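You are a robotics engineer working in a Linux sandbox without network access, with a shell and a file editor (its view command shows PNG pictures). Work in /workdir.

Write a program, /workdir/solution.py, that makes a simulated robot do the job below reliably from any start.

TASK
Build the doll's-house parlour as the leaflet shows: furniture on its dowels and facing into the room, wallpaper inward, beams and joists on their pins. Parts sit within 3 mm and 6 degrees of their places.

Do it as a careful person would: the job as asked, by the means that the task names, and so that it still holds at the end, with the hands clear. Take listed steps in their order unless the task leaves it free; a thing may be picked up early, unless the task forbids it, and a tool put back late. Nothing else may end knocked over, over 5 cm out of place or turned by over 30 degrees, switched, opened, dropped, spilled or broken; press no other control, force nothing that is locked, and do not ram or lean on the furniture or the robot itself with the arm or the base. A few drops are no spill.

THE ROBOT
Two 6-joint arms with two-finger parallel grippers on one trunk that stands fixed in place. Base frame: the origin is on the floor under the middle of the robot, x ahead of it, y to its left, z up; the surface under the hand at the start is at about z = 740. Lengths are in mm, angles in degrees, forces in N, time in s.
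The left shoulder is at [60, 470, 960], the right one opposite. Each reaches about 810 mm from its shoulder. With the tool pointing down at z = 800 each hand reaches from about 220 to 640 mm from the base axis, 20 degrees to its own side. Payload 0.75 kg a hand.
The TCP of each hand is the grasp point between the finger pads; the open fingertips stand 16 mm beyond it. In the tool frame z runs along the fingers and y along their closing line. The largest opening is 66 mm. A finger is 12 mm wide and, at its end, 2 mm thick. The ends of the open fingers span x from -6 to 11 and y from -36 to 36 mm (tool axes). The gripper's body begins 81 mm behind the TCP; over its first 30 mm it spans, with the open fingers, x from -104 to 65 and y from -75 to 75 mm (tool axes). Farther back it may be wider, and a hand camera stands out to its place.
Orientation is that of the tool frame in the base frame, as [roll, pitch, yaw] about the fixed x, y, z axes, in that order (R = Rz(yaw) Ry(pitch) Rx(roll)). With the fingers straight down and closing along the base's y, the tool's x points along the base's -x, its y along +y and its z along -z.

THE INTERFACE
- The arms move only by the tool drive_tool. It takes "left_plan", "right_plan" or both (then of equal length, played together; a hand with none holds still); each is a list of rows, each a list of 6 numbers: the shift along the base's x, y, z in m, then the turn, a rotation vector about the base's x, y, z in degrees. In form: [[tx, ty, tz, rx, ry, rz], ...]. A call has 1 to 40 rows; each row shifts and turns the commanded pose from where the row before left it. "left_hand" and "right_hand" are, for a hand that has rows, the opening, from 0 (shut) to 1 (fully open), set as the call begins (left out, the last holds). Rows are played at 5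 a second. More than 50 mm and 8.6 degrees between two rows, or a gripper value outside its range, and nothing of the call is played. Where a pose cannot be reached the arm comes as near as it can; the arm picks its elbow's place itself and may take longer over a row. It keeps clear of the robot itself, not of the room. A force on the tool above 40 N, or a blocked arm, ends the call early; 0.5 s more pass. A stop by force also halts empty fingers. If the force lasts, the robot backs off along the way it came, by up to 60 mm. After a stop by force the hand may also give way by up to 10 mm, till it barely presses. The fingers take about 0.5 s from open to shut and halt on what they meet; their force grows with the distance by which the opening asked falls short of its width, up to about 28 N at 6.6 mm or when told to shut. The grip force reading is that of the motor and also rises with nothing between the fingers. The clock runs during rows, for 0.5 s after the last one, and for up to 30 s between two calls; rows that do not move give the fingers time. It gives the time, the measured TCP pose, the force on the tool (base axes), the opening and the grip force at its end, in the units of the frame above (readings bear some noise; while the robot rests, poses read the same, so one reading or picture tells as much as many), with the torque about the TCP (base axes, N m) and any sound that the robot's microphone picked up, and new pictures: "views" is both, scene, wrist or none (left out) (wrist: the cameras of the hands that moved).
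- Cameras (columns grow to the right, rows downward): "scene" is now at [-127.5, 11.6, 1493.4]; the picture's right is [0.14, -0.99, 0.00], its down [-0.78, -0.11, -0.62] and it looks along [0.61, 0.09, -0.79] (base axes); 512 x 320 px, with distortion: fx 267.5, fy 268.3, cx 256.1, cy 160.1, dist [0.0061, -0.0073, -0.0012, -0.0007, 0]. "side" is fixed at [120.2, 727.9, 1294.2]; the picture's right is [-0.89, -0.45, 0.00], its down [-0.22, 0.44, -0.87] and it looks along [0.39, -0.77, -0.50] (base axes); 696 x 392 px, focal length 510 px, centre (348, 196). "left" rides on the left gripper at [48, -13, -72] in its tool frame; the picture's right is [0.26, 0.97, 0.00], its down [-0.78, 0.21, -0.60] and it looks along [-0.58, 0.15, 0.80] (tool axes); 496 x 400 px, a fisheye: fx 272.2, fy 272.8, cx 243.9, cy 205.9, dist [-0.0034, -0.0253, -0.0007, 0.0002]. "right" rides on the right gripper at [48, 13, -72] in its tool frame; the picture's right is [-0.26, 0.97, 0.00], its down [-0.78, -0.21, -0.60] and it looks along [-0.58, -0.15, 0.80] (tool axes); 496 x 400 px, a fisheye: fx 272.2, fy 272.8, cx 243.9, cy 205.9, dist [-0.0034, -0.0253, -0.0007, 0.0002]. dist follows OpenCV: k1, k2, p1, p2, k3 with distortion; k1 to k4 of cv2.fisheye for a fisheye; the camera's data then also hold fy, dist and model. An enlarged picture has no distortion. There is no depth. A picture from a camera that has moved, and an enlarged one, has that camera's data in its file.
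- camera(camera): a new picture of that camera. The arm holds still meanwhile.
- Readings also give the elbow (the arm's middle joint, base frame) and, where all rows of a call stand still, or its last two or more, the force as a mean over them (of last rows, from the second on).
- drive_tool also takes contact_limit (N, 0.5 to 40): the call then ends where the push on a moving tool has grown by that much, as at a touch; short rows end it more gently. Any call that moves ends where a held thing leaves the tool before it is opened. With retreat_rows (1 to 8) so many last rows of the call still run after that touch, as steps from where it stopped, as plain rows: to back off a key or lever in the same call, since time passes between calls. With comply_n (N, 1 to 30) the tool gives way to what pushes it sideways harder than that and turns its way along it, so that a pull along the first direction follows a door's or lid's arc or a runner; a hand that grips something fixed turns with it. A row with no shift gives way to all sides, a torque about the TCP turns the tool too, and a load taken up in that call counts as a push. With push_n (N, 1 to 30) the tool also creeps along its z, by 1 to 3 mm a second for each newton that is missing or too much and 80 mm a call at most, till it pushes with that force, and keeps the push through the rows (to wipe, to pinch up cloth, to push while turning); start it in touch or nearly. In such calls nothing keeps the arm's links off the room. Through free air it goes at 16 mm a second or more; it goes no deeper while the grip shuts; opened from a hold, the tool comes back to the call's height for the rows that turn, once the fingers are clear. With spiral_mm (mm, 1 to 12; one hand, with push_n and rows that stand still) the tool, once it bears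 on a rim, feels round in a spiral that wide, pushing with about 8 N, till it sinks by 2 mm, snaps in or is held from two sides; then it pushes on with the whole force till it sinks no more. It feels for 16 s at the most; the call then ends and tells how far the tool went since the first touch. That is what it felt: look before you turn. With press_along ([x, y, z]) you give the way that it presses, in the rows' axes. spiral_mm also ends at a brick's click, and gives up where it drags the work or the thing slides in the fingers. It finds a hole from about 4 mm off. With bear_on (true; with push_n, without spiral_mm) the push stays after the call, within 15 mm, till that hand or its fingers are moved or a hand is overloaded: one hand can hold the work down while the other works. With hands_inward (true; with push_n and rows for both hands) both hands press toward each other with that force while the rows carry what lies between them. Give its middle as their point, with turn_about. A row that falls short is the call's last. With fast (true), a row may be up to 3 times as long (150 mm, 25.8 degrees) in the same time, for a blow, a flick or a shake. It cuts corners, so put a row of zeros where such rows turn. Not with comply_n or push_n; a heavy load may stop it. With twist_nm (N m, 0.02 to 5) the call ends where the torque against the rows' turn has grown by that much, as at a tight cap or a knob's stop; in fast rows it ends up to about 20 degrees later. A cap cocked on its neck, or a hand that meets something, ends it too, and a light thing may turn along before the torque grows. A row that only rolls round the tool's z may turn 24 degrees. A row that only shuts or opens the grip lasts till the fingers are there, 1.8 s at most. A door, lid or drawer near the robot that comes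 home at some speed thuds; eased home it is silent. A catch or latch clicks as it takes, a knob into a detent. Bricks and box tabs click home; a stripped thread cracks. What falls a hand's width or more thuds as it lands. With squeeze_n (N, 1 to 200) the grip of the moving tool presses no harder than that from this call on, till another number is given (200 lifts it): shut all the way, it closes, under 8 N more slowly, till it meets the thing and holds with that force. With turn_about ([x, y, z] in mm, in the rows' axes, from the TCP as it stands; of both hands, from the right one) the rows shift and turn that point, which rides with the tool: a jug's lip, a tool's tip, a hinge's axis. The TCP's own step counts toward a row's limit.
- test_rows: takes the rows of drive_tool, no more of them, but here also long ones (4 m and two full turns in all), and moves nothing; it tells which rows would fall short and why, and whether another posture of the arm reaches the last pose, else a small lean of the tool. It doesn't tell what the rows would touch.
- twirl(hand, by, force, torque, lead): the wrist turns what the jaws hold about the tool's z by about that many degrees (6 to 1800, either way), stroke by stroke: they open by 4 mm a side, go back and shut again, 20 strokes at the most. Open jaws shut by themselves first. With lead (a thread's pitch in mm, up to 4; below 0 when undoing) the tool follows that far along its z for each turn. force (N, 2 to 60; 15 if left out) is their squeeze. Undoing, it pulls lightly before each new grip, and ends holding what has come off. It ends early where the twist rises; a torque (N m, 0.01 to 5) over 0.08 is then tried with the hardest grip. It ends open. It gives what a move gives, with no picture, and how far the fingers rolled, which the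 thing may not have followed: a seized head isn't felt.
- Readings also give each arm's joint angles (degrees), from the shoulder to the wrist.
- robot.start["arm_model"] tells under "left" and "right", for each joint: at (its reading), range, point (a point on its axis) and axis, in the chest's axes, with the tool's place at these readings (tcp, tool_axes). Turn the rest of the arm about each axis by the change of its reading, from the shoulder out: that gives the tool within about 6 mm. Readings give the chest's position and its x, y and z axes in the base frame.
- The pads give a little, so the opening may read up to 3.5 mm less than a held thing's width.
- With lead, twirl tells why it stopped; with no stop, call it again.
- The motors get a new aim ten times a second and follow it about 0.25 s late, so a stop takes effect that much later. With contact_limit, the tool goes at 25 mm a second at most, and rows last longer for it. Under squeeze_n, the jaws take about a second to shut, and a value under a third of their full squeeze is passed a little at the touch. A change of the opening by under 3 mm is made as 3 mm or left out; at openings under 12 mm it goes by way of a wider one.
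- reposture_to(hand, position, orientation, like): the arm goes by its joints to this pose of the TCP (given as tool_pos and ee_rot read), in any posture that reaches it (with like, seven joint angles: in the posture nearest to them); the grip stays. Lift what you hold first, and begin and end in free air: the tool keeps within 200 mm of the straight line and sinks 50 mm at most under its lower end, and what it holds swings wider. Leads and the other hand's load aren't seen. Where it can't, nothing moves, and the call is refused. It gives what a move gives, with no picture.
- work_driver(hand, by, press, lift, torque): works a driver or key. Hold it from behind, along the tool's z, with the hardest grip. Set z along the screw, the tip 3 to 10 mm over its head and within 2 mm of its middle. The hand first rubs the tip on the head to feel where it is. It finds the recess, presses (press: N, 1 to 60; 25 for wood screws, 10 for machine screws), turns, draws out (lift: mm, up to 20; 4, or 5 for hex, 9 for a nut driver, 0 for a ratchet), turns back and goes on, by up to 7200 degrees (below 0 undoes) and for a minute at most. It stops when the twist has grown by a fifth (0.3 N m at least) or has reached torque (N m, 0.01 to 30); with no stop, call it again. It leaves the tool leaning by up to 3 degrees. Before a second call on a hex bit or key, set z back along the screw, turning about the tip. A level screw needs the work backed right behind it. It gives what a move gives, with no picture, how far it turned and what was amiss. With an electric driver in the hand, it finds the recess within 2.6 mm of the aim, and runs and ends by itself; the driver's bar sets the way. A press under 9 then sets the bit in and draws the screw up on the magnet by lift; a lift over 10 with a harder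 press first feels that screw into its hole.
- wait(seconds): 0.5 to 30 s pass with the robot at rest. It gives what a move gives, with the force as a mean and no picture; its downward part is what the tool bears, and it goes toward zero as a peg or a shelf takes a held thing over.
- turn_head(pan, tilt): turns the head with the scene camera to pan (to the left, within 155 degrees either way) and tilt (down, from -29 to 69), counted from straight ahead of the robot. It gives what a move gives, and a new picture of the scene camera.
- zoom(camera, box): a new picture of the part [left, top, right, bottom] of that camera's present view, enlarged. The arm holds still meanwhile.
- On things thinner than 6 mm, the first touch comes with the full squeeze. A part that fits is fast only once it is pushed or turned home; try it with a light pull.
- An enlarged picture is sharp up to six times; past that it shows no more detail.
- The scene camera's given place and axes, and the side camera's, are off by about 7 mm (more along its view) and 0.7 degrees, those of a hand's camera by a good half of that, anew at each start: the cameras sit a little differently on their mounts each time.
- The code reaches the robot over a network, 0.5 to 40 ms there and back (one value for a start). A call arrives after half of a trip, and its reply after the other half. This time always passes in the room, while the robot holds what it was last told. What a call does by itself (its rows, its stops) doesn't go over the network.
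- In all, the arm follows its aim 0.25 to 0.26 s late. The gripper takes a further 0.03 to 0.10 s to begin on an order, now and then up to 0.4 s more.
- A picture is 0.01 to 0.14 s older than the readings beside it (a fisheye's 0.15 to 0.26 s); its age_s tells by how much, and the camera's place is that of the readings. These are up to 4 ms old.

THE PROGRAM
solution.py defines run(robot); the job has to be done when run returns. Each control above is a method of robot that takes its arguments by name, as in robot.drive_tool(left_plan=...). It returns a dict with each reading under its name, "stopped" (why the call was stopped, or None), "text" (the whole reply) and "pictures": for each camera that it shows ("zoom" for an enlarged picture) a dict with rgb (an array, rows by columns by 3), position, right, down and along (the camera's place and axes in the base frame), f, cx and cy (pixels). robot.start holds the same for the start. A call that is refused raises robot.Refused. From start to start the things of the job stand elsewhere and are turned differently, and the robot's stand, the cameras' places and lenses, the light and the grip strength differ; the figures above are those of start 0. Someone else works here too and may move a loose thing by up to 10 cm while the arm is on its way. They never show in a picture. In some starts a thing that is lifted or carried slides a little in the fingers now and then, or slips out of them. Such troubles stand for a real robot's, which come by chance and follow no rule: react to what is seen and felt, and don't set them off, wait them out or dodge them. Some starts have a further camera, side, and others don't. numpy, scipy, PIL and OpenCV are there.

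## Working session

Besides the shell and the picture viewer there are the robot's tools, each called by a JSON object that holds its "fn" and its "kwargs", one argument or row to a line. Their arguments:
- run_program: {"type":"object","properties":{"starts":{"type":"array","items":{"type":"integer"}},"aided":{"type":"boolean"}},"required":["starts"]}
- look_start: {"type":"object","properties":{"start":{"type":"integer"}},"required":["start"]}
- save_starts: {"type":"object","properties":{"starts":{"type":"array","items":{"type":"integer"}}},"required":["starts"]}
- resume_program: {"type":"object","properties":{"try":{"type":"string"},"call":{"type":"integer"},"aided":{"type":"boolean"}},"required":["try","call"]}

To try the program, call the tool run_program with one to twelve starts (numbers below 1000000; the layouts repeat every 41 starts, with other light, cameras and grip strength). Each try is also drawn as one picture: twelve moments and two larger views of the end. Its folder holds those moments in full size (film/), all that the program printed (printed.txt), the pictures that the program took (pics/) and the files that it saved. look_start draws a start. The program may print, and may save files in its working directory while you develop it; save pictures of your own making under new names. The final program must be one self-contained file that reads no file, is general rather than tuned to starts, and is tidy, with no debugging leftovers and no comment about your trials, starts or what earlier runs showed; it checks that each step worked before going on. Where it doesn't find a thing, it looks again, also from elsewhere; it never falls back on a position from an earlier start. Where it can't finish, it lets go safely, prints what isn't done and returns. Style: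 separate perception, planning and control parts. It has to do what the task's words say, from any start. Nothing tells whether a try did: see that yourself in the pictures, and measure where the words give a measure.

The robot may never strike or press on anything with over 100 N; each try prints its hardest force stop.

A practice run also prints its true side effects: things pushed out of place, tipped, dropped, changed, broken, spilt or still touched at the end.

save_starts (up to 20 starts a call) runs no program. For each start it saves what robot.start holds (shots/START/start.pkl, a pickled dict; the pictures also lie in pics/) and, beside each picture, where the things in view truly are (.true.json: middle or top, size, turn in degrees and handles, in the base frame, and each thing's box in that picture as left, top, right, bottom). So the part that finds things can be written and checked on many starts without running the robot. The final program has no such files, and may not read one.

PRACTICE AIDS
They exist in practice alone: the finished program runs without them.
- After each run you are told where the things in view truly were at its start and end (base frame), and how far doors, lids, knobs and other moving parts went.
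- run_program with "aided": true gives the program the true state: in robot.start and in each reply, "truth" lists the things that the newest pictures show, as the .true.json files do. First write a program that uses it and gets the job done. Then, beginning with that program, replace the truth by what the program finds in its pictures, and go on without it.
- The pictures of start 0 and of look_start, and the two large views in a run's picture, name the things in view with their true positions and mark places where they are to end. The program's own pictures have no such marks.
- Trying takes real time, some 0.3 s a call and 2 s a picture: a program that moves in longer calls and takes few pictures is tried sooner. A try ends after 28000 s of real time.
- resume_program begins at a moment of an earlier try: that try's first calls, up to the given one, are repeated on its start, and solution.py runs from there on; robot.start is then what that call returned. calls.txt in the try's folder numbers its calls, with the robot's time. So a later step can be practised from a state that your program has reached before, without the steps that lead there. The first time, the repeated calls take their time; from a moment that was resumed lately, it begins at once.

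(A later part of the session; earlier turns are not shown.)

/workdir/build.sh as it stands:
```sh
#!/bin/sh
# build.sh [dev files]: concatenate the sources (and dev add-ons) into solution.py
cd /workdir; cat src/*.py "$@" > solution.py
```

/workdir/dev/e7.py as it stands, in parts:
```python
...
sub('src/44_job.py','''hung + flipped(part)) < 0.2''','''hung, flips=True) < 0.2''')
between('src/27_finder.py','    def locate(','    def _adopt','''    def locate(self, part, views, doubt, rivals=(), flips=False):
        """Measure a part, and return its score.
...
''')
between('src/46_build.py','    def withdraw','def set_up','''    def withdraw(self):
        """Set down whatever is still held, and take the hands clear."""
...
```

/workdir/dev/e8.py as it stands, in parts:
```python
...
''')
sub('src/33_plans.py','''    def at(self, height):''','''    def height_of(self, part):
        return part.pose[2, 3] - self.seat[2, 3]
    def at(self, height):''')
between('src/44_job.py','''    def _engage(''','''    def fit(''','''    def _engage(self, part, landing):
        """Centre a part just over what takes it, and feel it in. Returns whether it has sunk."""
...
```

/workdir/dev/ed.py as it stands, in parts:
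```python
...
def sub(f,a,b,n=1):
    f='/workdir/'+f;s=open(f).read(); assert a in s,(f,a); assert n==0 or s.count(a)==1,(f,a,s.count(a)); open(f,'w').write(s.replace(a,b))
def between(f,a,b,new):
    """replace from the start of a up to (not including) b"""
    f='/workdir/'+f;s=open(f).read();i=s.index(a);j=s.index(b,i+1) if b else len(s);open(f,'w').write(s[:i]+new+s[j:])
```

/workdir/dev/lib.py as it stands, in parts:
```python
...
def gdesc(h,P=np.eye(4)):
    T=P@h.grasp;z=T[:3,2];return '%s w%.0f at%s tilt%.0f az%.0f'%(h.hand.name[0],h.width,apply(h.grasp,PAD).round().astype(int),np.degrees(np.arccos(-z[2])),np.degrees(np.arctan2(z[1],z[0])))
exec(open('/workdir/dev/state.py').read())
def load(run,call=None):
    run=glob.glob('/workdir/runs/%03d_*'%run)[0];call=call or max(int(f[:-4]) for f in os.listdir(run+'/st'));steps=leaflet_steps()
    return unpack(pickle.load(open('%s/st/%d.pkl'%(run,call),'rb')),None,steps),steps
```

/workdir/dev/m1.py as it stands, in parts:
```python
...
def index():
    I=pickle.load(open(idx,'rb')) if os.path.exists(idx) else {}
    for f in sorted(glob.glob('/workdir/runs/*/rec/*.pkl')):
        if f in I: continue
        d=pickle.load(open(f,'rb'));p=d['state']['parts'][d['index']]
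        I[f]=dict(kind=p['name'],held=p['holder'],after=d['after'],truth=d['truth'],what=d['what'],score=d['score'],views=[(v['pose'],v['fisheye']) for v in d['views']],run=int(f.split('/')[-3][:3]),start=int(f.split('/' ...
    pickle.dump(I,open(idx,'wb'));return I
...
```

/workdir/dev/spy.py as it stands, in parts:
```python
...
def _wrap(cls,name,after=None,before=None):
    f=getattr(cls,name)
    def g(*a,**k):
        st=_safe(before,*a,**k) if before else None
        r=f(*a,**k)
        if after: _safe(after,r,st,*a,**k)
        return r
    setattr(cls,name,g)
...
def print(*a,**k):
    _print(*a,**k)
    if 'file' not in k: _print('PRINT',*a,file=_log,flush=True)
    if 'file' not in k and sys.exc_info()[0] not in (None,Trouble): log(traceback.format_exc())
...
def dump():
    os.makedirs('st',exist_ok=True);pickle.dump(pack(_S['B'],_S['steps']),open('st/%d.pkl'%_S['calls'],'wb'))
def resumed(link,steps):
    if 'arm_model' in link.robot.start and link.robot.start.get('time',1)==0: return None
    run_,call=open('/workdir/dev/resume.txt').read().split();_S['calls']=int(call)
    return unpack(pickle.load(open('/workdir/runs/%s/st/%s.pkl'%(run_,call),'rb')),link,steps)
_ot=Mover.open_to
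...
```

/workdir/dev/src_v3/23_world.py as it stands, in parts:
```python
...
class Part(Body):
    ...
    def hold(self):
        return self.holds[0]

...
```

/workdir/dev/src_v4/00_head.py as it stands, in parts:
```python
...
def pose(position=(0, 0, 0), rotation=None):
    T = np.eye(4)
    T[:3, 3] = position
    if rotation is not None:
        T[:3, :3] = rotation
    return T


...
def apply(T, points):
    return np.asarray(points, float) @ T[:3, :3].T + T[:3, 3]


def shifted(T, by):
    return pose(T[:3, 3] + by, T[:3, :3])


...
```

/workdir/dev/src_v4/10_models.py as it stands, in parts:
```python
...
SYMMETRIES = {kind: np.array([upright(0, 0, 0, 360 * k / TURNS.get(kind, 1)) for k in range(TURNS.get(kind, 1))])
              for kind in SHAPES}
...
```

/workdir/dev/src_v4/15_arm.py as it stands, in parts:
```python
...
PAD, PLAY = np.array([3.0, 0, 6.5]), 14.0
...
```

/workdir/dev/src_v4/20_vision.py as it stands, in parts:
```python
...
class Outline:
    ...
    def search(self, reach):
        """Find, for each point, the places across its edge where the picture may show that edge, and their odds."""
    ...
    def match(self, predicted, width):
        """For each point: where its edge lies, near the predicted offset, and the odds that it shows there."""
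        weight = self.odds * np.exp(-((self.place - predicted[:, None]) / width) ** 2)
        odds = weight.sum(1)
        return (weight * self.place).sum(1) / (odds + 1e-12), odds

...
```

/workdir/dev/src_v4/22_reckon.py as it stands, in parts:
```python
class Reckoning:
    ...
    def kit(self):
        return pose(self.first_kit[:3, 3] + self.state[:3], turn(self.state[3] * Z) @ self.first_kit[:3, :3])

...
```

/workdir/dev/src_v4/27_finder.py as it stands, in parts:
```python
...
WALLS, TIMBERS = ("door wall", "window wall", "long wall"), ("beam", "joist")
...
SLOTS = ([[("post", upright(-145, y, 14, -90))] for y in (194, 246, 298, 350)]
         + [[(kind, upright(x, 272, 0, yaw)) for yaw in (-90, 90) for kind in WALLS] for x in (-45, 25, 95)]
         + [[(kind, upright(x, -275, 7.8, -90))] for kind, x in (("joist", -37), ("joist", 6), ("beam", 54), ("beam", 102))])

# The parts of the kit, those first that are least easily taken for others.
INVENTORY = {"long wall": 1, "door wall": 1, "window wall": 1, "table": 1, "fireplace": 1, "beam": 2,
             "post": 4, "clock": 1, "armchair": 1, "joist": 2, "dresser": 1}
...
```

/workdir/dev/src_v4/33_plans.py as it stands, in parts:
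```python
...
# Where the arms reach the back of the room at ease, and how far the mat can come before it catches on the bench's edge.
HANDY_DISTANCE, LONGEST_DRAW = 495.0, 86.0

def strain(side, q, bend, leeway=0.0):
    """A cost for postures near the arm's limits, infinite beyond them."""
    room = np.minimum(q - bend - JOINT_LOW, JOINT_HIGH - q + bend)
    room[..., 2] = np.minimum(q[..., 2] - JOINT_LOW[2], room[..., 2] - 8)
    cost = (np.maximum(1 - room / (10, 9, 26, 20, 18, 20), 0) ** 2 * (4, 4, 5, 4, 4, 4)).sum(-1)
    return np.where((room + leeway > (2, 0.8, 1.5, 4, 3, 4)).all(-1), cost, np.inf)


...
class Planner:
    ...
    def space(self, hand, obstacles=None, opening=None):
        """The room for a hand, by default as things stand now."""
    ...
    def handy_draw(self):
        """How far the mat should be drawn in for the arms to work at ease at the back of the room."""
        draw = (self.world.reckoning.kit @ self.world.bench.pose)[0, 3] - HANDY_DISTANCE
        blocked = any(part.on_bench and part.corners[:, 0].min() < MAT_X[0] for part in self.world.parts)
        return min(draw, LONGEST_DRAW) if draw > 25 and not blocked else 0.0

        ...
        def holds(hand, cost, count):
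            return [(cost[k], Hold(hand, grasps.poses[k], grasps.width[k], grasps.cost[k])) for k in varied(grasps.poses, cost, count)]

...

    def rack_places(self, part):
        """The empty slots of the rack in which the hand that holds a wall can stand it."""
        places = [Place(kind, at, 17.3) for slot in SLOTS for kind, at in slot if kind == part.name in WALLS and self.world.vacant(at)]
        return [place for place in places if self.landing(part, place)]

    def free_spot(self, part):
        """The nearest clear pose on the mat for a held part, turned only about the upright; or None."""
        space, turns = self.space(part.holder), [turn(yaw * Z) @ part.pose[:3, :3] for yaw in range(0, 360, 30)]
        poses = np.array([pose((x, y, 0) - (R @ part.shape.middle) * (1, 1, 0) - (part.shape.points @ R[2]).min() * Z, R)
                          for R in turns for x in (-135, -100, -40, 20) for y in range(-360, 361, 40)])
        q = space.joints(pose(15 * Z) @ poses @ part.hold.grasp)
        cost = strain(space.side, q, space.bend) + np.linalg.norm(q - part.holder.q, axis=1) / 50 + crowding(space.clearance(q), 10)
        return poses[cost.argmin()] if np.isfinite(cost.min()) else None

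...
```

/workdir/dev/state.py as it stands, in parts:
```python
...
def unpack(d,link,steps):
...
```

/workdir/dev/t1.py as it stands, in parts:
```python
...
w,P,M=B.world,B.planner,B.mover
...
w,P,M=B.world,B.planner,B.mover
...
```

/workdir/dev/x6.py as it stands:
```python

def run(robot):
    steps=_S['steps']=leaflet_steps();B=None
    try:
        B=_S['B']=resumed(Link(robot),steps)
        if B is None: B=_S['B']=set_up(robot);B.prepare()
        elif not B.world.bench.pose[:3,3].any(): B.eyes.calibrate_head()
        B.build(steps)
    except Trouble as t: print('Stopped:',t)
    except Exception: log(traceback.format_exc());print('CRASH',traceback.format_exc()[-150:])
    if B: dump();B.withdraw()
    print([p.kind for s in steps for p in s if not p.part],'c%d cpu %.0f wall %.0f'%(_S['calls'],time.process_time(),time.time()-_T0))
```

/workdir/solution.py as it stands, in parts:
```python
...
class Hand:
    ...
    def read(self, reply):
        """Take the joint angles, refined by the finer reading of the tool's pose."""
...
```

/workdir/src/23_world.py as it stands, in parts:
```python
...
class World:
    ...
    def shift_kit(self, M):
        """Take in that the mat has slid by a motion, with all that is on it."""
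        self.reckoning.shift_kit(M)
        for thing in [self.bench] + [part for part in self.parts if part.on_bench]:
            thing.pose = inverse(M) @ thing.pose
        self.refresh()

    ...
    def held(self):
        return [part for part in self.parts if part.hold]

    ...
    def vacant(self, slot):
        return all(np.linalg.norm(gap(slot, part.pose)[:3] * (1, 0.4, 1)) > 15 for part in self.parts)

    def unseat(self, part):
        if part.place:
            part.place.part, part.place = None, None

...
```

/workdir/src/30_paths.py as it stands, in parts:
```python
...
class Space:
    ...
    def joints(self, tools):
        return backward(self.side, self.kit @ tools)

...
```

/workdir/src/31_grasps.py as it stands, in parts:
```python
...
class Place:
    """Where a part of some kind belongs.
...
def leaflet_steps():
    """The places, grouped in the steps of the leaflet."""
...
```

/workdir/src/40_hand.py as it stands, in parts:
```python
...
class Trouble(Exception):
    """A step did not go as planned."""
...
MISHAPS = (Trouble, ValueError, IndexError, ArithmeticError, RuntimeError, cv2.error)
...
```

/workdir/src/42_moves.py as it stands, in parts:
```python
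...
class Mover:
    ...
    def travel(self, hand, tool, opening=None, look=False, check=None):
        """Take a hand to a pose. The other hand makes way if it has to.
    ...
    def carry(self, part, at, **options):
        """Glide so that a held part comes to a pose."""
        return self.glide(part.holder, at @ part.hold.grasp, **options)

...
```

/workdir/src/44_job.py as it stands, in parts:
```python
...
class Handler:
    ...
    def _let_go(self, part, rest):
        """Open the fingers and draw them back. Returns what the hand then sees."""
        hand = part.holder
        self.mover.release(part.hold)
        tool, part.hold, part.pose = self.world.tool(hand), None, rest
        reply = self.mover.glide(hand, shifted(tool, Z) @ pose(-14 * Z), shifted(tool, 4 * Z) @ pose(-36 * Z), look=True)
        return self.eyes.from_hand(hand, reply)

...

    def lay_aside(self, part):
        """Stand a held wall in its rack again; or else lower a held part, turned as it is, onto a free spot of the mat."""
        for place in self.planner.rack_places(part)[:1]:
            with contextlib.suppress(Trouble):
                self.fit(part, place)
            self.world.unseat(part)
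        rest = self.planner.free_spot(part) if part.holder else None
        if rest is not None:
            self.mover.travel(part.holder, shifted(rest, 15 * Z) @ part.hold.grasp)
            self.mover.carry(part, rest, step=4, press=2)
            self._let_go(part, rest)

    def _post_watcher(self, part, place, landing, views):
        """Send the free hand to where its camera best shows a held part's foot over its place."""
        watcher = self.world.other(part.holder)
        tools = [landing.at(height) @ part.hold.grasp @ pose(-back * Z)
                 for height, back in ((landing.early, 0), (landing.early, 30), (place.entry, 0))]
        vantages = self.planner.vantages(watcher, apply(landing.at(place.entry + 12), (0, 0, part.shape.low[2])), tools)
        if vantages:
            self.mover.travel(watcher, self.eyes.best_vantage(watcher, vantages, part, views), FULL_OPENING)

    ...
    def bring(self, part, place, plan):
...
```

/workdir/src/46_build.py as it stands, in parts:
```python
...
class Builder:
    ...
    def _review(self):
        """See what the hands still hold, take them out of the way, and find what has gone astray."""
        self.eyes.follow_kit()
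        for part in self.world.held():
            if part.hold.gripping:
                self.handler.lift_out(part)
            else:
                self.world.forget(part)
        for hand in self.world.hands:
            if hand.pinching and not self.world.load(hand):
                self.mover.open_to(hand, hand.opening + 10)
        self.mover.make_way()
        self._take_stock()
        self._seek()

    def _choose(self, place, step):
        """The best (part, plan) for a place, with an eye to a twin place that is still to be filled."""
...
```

```bash
cd /workdir && cp -r src dev/src_v5 && python3 - <<'EOF'
import sys; sys.path.insert(0,'dev')
from ed import *
sub('src/33_plans.py','(10, 9, 26, 20, 18, 20), 0) ** 2 * (4, 4, 5, 4, 4, 4))','(10, 9, 30, 20, 18, 20), 0) ** 2 * (4, 4, 16, 4, 4, 4))')
sub('src/33_plans.py','''    """A cost for postures near the arm's limits, infinite beyond them."""''','''    """A cost for postures near the arm's limits, infinite beyond them. A nearly straight arm is very unsteady."""''')
sub('src/33_plans.py','495.0, 86.0','470.0, 86.0')
between('src/33_plans.py','    def rack_places(self, part):','    def free_spot','''    def racking(self, part):
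        """The cheapest plan that stands a held post or wall in an empty slot of its rack; or None."""
        places = [Place(kind, at, RACK_DEPTHS[kind]) for slot in SLOTS for kind, at in slot
                  if kind == part.name in RACK_DEPTHS and self.world.vacant(at)]
        return min(filter(None, (self.plan(part, place) for place in places)), key=lambda plan: plan.cost, default=None)

''')
sub('src/27_finder.py','''
# The parts of the kit, those''','''RACK_DEPTHS = {"post": 11, **dict.fromkeys(WALLS, 17.3)}

# The parts of the kit, those''')
between('src/44_job.py','    def lay_aside(self, part):','    def _post_watcher','''    def set_down(self, part):
        """Lower a held part, turned as it is, onto a free spot of the mat."""
        rest = self.planner.free_spot(part)
        if rest is None:
            raise Trouble(f"there is no room to set the {part.name} down")
        self.mover.travel(part.holder, shifted(rest, 15 * Z) @ part.hold.grasp)
        self.mover.carry(part, rest, step=4, press=2)
        self._let_go(part, rest)

    def lay_aside(self, part):
        """Put a held part in its rack, or else on the mat; but not a wall, which would fall flat there."""
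        plan = self.planner.racking(part)
        if plan:
            self.bring(part, plan.place, plan)
            self.world.unseat(part)
        elif part.name in WALLS:
            raise Trouble(f"there is no way back to the rack for the {part.name}")
        else:
            self.set_down(part)

''')
sub('src/46_build.py','''        for part in self.world.held():
            with contextlib.suppress(*MISHAPS):
                self.handler.lay_aside(part)
''','''        for put_away in (self.handler.lay_aside, self.handler.set_down):
            for part in self.world.held():
                with contextlib.suppress(*MISHAPS):
                    put_away(part)
''')
EOF
cat > dev/dlog.py <<'EOF'

_DL=[]
def _dl_call(r,st,s,control,**k):
    if control in('drive_tool','reposture_to') and 'B0' in _S:
        _DL.append(('call',control,k,{h.name:(h.q.copy(),h.opening) for h in _S['B0']},r['stopped'],'out of reach' in r['text']))
_wrap(Link,'call',_dl_call)
_wrap(Hand,'__init__',lambda r,st,s,*a:_S.setdefault('B0',[]).append(s))
def _dl_rows(r,st,s,postures,press,settle):
    _DL.append(('rows',s.name,s.q.copy(),np.array(postures),s.heading.copy(),float(np.max(press)),settle,len(r)))
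_wrap(Hand,'rows_along',_dl_rows)
_wrap(Hand,'learn',lambda r,st,s,a,g:_DL.append(('learn',s.name)))
_wrap(Hand,'lose_track',lambda r,st,s:_DL.append(('lose',s.name)))
_wrap(Builder,'withdraw',None,lambda s:pickle.dump(_DL,open('drives.pkl','wb')))
EOF
python3 dev/chk.py; grep -n "rack_places" -r src dev/spy.py
```

```text
undefined set()
unused ['_', '_reply']
```

```bash
cd /workdir && python3 - <<'EOF'
import sys; sys.path.insert(0,'dev')
from ed import *
sub('src/33_plans.py','''        return min(filter(None, (self.plan(part, place) for place in places)), key=lambda plan: plan.cost, default=None)
''','''        plans = [self.plan(part, place) for place in places]
        return min((plan for plan in plans if plan and plan.place in places), key=lambda plan: plan.cost, default=None)
''')
EOF
cat dev/lib.py dev/t1.py; cat > dev/t4.py <<'EOF'
from lib import *
import pickle,re,sys,time
np.set_printoptions(precision=1,suppress=True,linewidth=200)
def gdesc(h,P=np.eye(4)):
    T=P@h.grasp;z=T[:3,2];return '%s w%.0f at%s tilt%.0f az%.0f'%(h.hand.name[0],h.width,apply(h.grasp,PAD).round().astype(int),np.degrees(np.arccos(-z[2])),np.degrees(np.arctan2(z[1],z[0])))
for run in sys.argv[2:]:
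    for l in open('/workdir/runs/%s/log.txt'%run):
        m=re.match(r'PART (.*) c(\d+)',l)
        if not m or not re.search(sys.argv[1],m[1]): continue
        steps=leaflet_steps();B=unpack(pickle.load(open('/workdir/runs/%s/st/%s.pkl'%(run,m[2]),'rb')),None,steps)
        if B.world.held(): continue
        place,step=next((p,s) for s in steps for p in s if not p.part)
        if steps.index(step)>1:
            d=B.planner.handy_draw()+0; cur=-B.world.bench.pose[0,3]*-1
            B.world.shift_kit(pose(-(d-abs(cur))*X))
        try: part,plan=B._choose(place,step)
        except Trouble as t: print(run,m[1],t);continue
        h=plan.holds[-1];sp=B.planner.space(h.hand)
        el=min(sp.joints(pose((place.entry+11)*Z)@place.pose@s@h.grasp)[2] for s in SYMMETRIES[part.name][:1])
        print(run,'x%.0f'%B.world.reckoning.kit[0,3],m[1],place.pose[:2,3],'%.1f'%plan.cost,[gdesc(h,part.pose if k==0 else place.pose) for k,h in enumerate(plan.holds)],'' if plan.place is place else 'PARK','elbow %.0f'%el,flush=True)
EOF
cd dev; (OMP_NUM_THREADS=1 python3 t4.py 'long wall|dresser' 041_start95 038_start64 041_start82 038_start56 041_start101 2>&1 | awk '!s[$1 $3]++' > /tmp/a.txt &  OMP_NUM_THREADS=1 timeout 500 python3 t4.py '.' 041_start91 > /tmp/b.txt 2>&1; wait); cat /tmp/a.txt /tmp/b.txt; dev/lg.sh 041 91 2>/dev/null; ./lg.sh 041 91 | grep -A1 "^PART" | grep plan
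```

```text
import sys,glob,pickle,time,os,json
sys.path.insert(0,'/workdir/dev')
for _f in sorted(glob.glob('/workdir/src/*.py')): exec(compile(open(_f).read(),_f,'exec'))
exec(os.environ.get('SET',''))
from mont import mont
from truth import things
np.set_printoptions(precision=2,suppress=True,linewidth=170)
def origin(s):
    w=[t for t in things(s) if 'post' in t['name']]
    return pose((w[0]['centre'][0]+145,w[0]['centre'][1]-194,750))
def start(s): return pickle.load(open(f'/workdir/shots/{s}/start.pkl','rb'))
def draw(view,outs,scale=2):
    im=cv2.resize(view.rgb[...,::-1].clip(0,255).astype(np.uint8),None,fx=scale,fy=scale,interpolation=cv2.INTER_CUBIC)
    for o in outs:
        if not len(o): continue
        o.search(4);pl,su=o.match(np.zeros(len(o)),0.8)
        for q,s in zip(o.pixels,su):
            cv2.circle(im,tuple(np.rint(((q+.5)*scale-.5)*4).astype(int)),3,(0,255,0) if s>0.08 else (0,0,255),-1,cv2.LINE_AA,2)
    return im
gam=lambda im:(255*(im/255.)**0.6).astype(np.uint8)
KINDS={'fireplace':'fireplace','dresser':'dresser','clock':'clock','armchair':'armchair','table':'table','post':'post','long wall':'long wall','door':'door wall','window':'window wall','beam':'beam','joist':'joist'}
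def pointing(az,tilt,roll=0): return turn(az*Z)@turn(-tilt*Y)@np.diag([-1.,1,-1])@turn(roll*Z)
class FakeHand:
    def __init__(s,n):
        s.name,s.side,s.opening=n,SIDES[n],66;s.q=backward(s.side,pose((330,480*s.side,1040),pointing(0,0)))
def fake_world(s):
    K=origin(s);w=World(K,[FakeHand(n) for n in SIDES])
    for t in things(s):
        k=next(v for n,v in KINDS.items() if n in t['name']);R=turn(t['yaw']*Z)
        w.parts.append(Part(k,pose(np.array(t['centre'])-K[:3,3]-R@SHAPES[k].middle,R)))
    return w
def gdesc(h,P=np.eye(4)):
    T=P@h.grasp;z=T[:3,2];return '%s w%.0f at%s tilt%.0f az%.0f'%(h.hand.name[0],h.width,apply(h.grasp,PAD).round().astype(int),np.degrees(np.arccos(-z[2])),np.degrees(np.arctan2(z[1],z[0])))
exec(open('/workdir/dev/state.py').read())
def load(run,call=None):
    run=glob.glob('/workdir/runs/%03d_*'%run)[0];call=call or max(int(f[:-4]) for f in os.listdir(run+'/st'));steps=leaflet_steps()
    return unpack(pickle.load(open('%s/st/%d.pkl'%(run,call),'rb')),None,steps),steps
from lib import *
steps=leaflet_steps();B=unpack(pickle.load(open('/workdir/runs/037_start66/st/114.pkl','rb')),None,steps)
w,P,M=B.world,B.planner,B.mover
h=w.hands[0];t=time.time();r=M._route(h,inverse(w.reckoning.kit)@rest_pose(1));print(r and r[1].round(),time.time()-t)
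steps=leaflet_steps();B=unpack(pickle.load(open('/workdir/runs/037_start50/st/664.pkl','rb')),None,steps)
w,P,M=B.world,B.planner,B.mover
for h in w.hands:
    t=time.time();r=M._route(h,inverse(w.reckoning.kit)@rest_pose(h.side));print(r and r[1].round(),time.time()-t)
    h.q=backward(h.side,rest_pose(h.side))
place=steps[5][0];place.part=None
part,plan=B._choose(place,steps[5]);print(part.pose[:3,3],[gdesc(h) for h in plan.holds],plan.cost)
hold=plan.holds[0];h=hold.hand
t=time.time();r=M._route(h,part.pose@hold.grasp@pose(-34*Z));print(r and r[1].round(),time.time()-t)
tool=shifted(part.pose@hold.grasp,28*Z)@pose(-4*Z)
h.q=w.reckoning.readings(h.side,tool);h.opening=16.6;part.hold=hold;w.refresh()
plan=P.plan(part,place);print([gdesc(h) for h in plan.holds],plan.meetings[0][:3,3])
t=time.time();way,clear=M._route(h,plan.meetings[0]@hold.grasp);print(time.time()-t)
for T,c in zip(way,clear):
    at=T@inverse(hold.grasp);print(T[:3,3].round(),'%.0f'%c,apply(at,part.feet).round().tolist())
041_start95 x508 dresser [52. 61.] 6.5 ['r w46 at[ 0  4 46] tilt0 az-109'] PARK elbow 11
041_start95 x470 long wall [65.  0.] 4.7 ['l w4 at[-13   0  99] tilt50 az-92']  elbow 53
041_start95 long wall no way to bring a long wall to its place
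038_start64 x507 dresser [52. 61.] 6.6 ['r w11 at[20  4 48] tilt40 az-94', 'l w18 at[-8  0 29] tilt40 az-90']  elbow 57
038_start64 x470 long wall [65.  0.] 4.8 ['l w4 at[-13   0  99] tilt50 az-92']  elbow 49
041_start82 x557 dresser [52. 61.] 8.5 ['r w47 at[ 0  4 48] tilt0 az-118'] PARK elbow 11
041_start82 x470 long wall [65.  0.] 5.3 ['l w4 at[-13   0  99] tilt50 az-86']  elbow 48
038_start56 x556 dresser [52. 61.] 7.1 ['r w47 at[ 0  4 69] tilt70 az-29']  elbow 64
038_start56 dresser no way to bring a dresser to its place
041_start101 x611 dresser [52. 61.] 10.1 ['r w18 at[-8  0 22] tilt10 az102'] PARK elbow 11
041_start101 x523 long wall [65.  0.] 10.6 ['l w4 at[-39   0  99] tilt70 az-91']  elbow 46
041_start91 x611 fireplace [52.  0.] 20.6 ['l w18 at[-21   0  46] tilt30 az-62', 'r w14 at[21  2 37] tilt130 az90', 'l w17 at[-24   0  27] tilt60 az-54']  elbow 49
041_start91 x609 dresser [52. 61.] 9.8 ['r w18 at[ 0  0 22] tilt10 az-26'] PARK elbow 11
041_start91 x609 clock [ 53. -63.] 13.6 ['r w19 at[ 0  0 43] tilt50 az38']  elbow 43
041_start91 x609 table [-18.  32.] 6.4 ['l w42 at[ 0  0 26] tilt40 az-38']  elbow 11
041_start91 x608 armchair [-14. -42.] 4.9 ['r w7 at[ 4 12 36] tilt40 az-11']  elbow 52
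041_start91 x522 post [ 65. 100.] 3.1 ['l w18 at[  0   0 100] tilt70 az-89']  elbow 60
041_start91 x523 post [  65. -100.] 5.8 ['l w18 at[ 0  0 25] tilt60 az91', 'r w18 at[ 0  0 85] tilt60 az-90']  elbow 11
041_start91 x523 post [-65. 100.] 1.0 ['l w18 at[ 0  0 48] tilt20 az90']  elbow 42
041_start91 x524 post [ -65. -100.] 2.3 ['l w18 at[ 0  0 55] tilt60 az-89']  elbow 62
041_start91 x524 long wall [65.  0.] 11.4 ['l w4 at[-39   0  99] tilt70 az-90']  elbow 44
041_start91 x523 window wall [  0. 100.] 4.1 ['l w4 at[36  0 90] tilt30 az-95']  elbow 55
041_start91 x523 door wall [   0. -100.] 6.7 ['l w4 at[-40   0  47] tilt71 az-90', 'r w4 at[ 0  0 99] tilt30 az-0']  elbow 52
041_start91 x523 beam [65.  0.] 13.1 ['r w18 at[25  0  8] tilt30 az89', 'l w18 at[-25   0   1] tilt60 az-90']  elbow 42
041_start91 x523 beam [-65.   0.] 6.6 ['r w18 at[10  0  8] tilt30 az90']  elbow 56
041_start91 x523 joist [ 0. 36.] 10.7 ['r w13 at[71  0  8] tilt60 az89', 'l w13 at[8 0 1] tilt50 az0']  elbow 71
041_start91 x523 joist [  0. -36.] 8.5 ['r w13 at[-3  0 12] tilt40 az89']  elbow 11
 plan fireplace 20.3 ['l w18 at[-21 0 46] tilt30 az-62', 'r w14 at[21 2 37] tilt130 az90', 'l w17 at[-24 0 27] tilt60 az-54'] 6.1s
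 plan dresser 9.4 ['r w18 at[-8 0 22] tilt10 az-26'] PARK [-160. -40. 0.] 4.5s
 plan clock 12.1 ['r w19 at[0 0 43] tilt50 az38'] 1.0s
 plan table 6.4 ['l w42 at[0 0 26] tilt40 az-38'] 1.1s
 plan armchair 4.7 ['r w7 at[0 12 36] tilt40 az-11'] 0.4s
 plan post 2.5 ['l w18 at[0 0 40] tilt30 az91'] 1.0s
 plan post 5.7 ['l w18 at[0 0 25] tilt60 az91', 'r w18 at[0 0 85] tilt60 az-90'] 3.3s
 plan post 1.0 ['l w18 at[0 0 48] tilt20 az90'] 2.7s
 plan post 2.2 ['l w18 at[0 0 48] tilt40 az90'] 2.0s
 plan long wall 10.2 ['l w4 at[-39 0 99] tilt70 az-90'] 1.4s
 plan window wall 4.1 ['l w4 at[36 0 90] tilt30 az-95'] 1.6s
 plan door wall 6.7 ['l w4 at[-40 0 47] tilt71 az-90', 'r w4 at[0 0 99] tilt30 az-0'] 3.0s
 plan beam 11.1 ['r w18 at[84 0 8] tilt60 az90', 'l w18 at[-18 0 5] tilt60 az-90'] 7.5s
 plan beam 6.5 ['r w18 at[-10 0 8] tilt30 az90'] 3.8s
 plan joist 10.7 ['r w13 at[71 0 8] tilt60 az89', 'l w13 at[8 0 1] tilt50 az0'] 10.0s
 plan joist 7.7 ['r w13 at[8 0 8] tilt30 az89'] 2.3s
```

```bash
cd /workdir && rm -rf runs/02[0-8]_* runs/03[0-6]_*/pics 2>/dev/null; ./build.sh dev/spy.py dev/state.py dev/rec.py dev/dlog.py dev/x6.py && python3 -c "import ast;ast.parse(open('solution.py').read())"; du -sh runs
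```

```text
23G	runs
```

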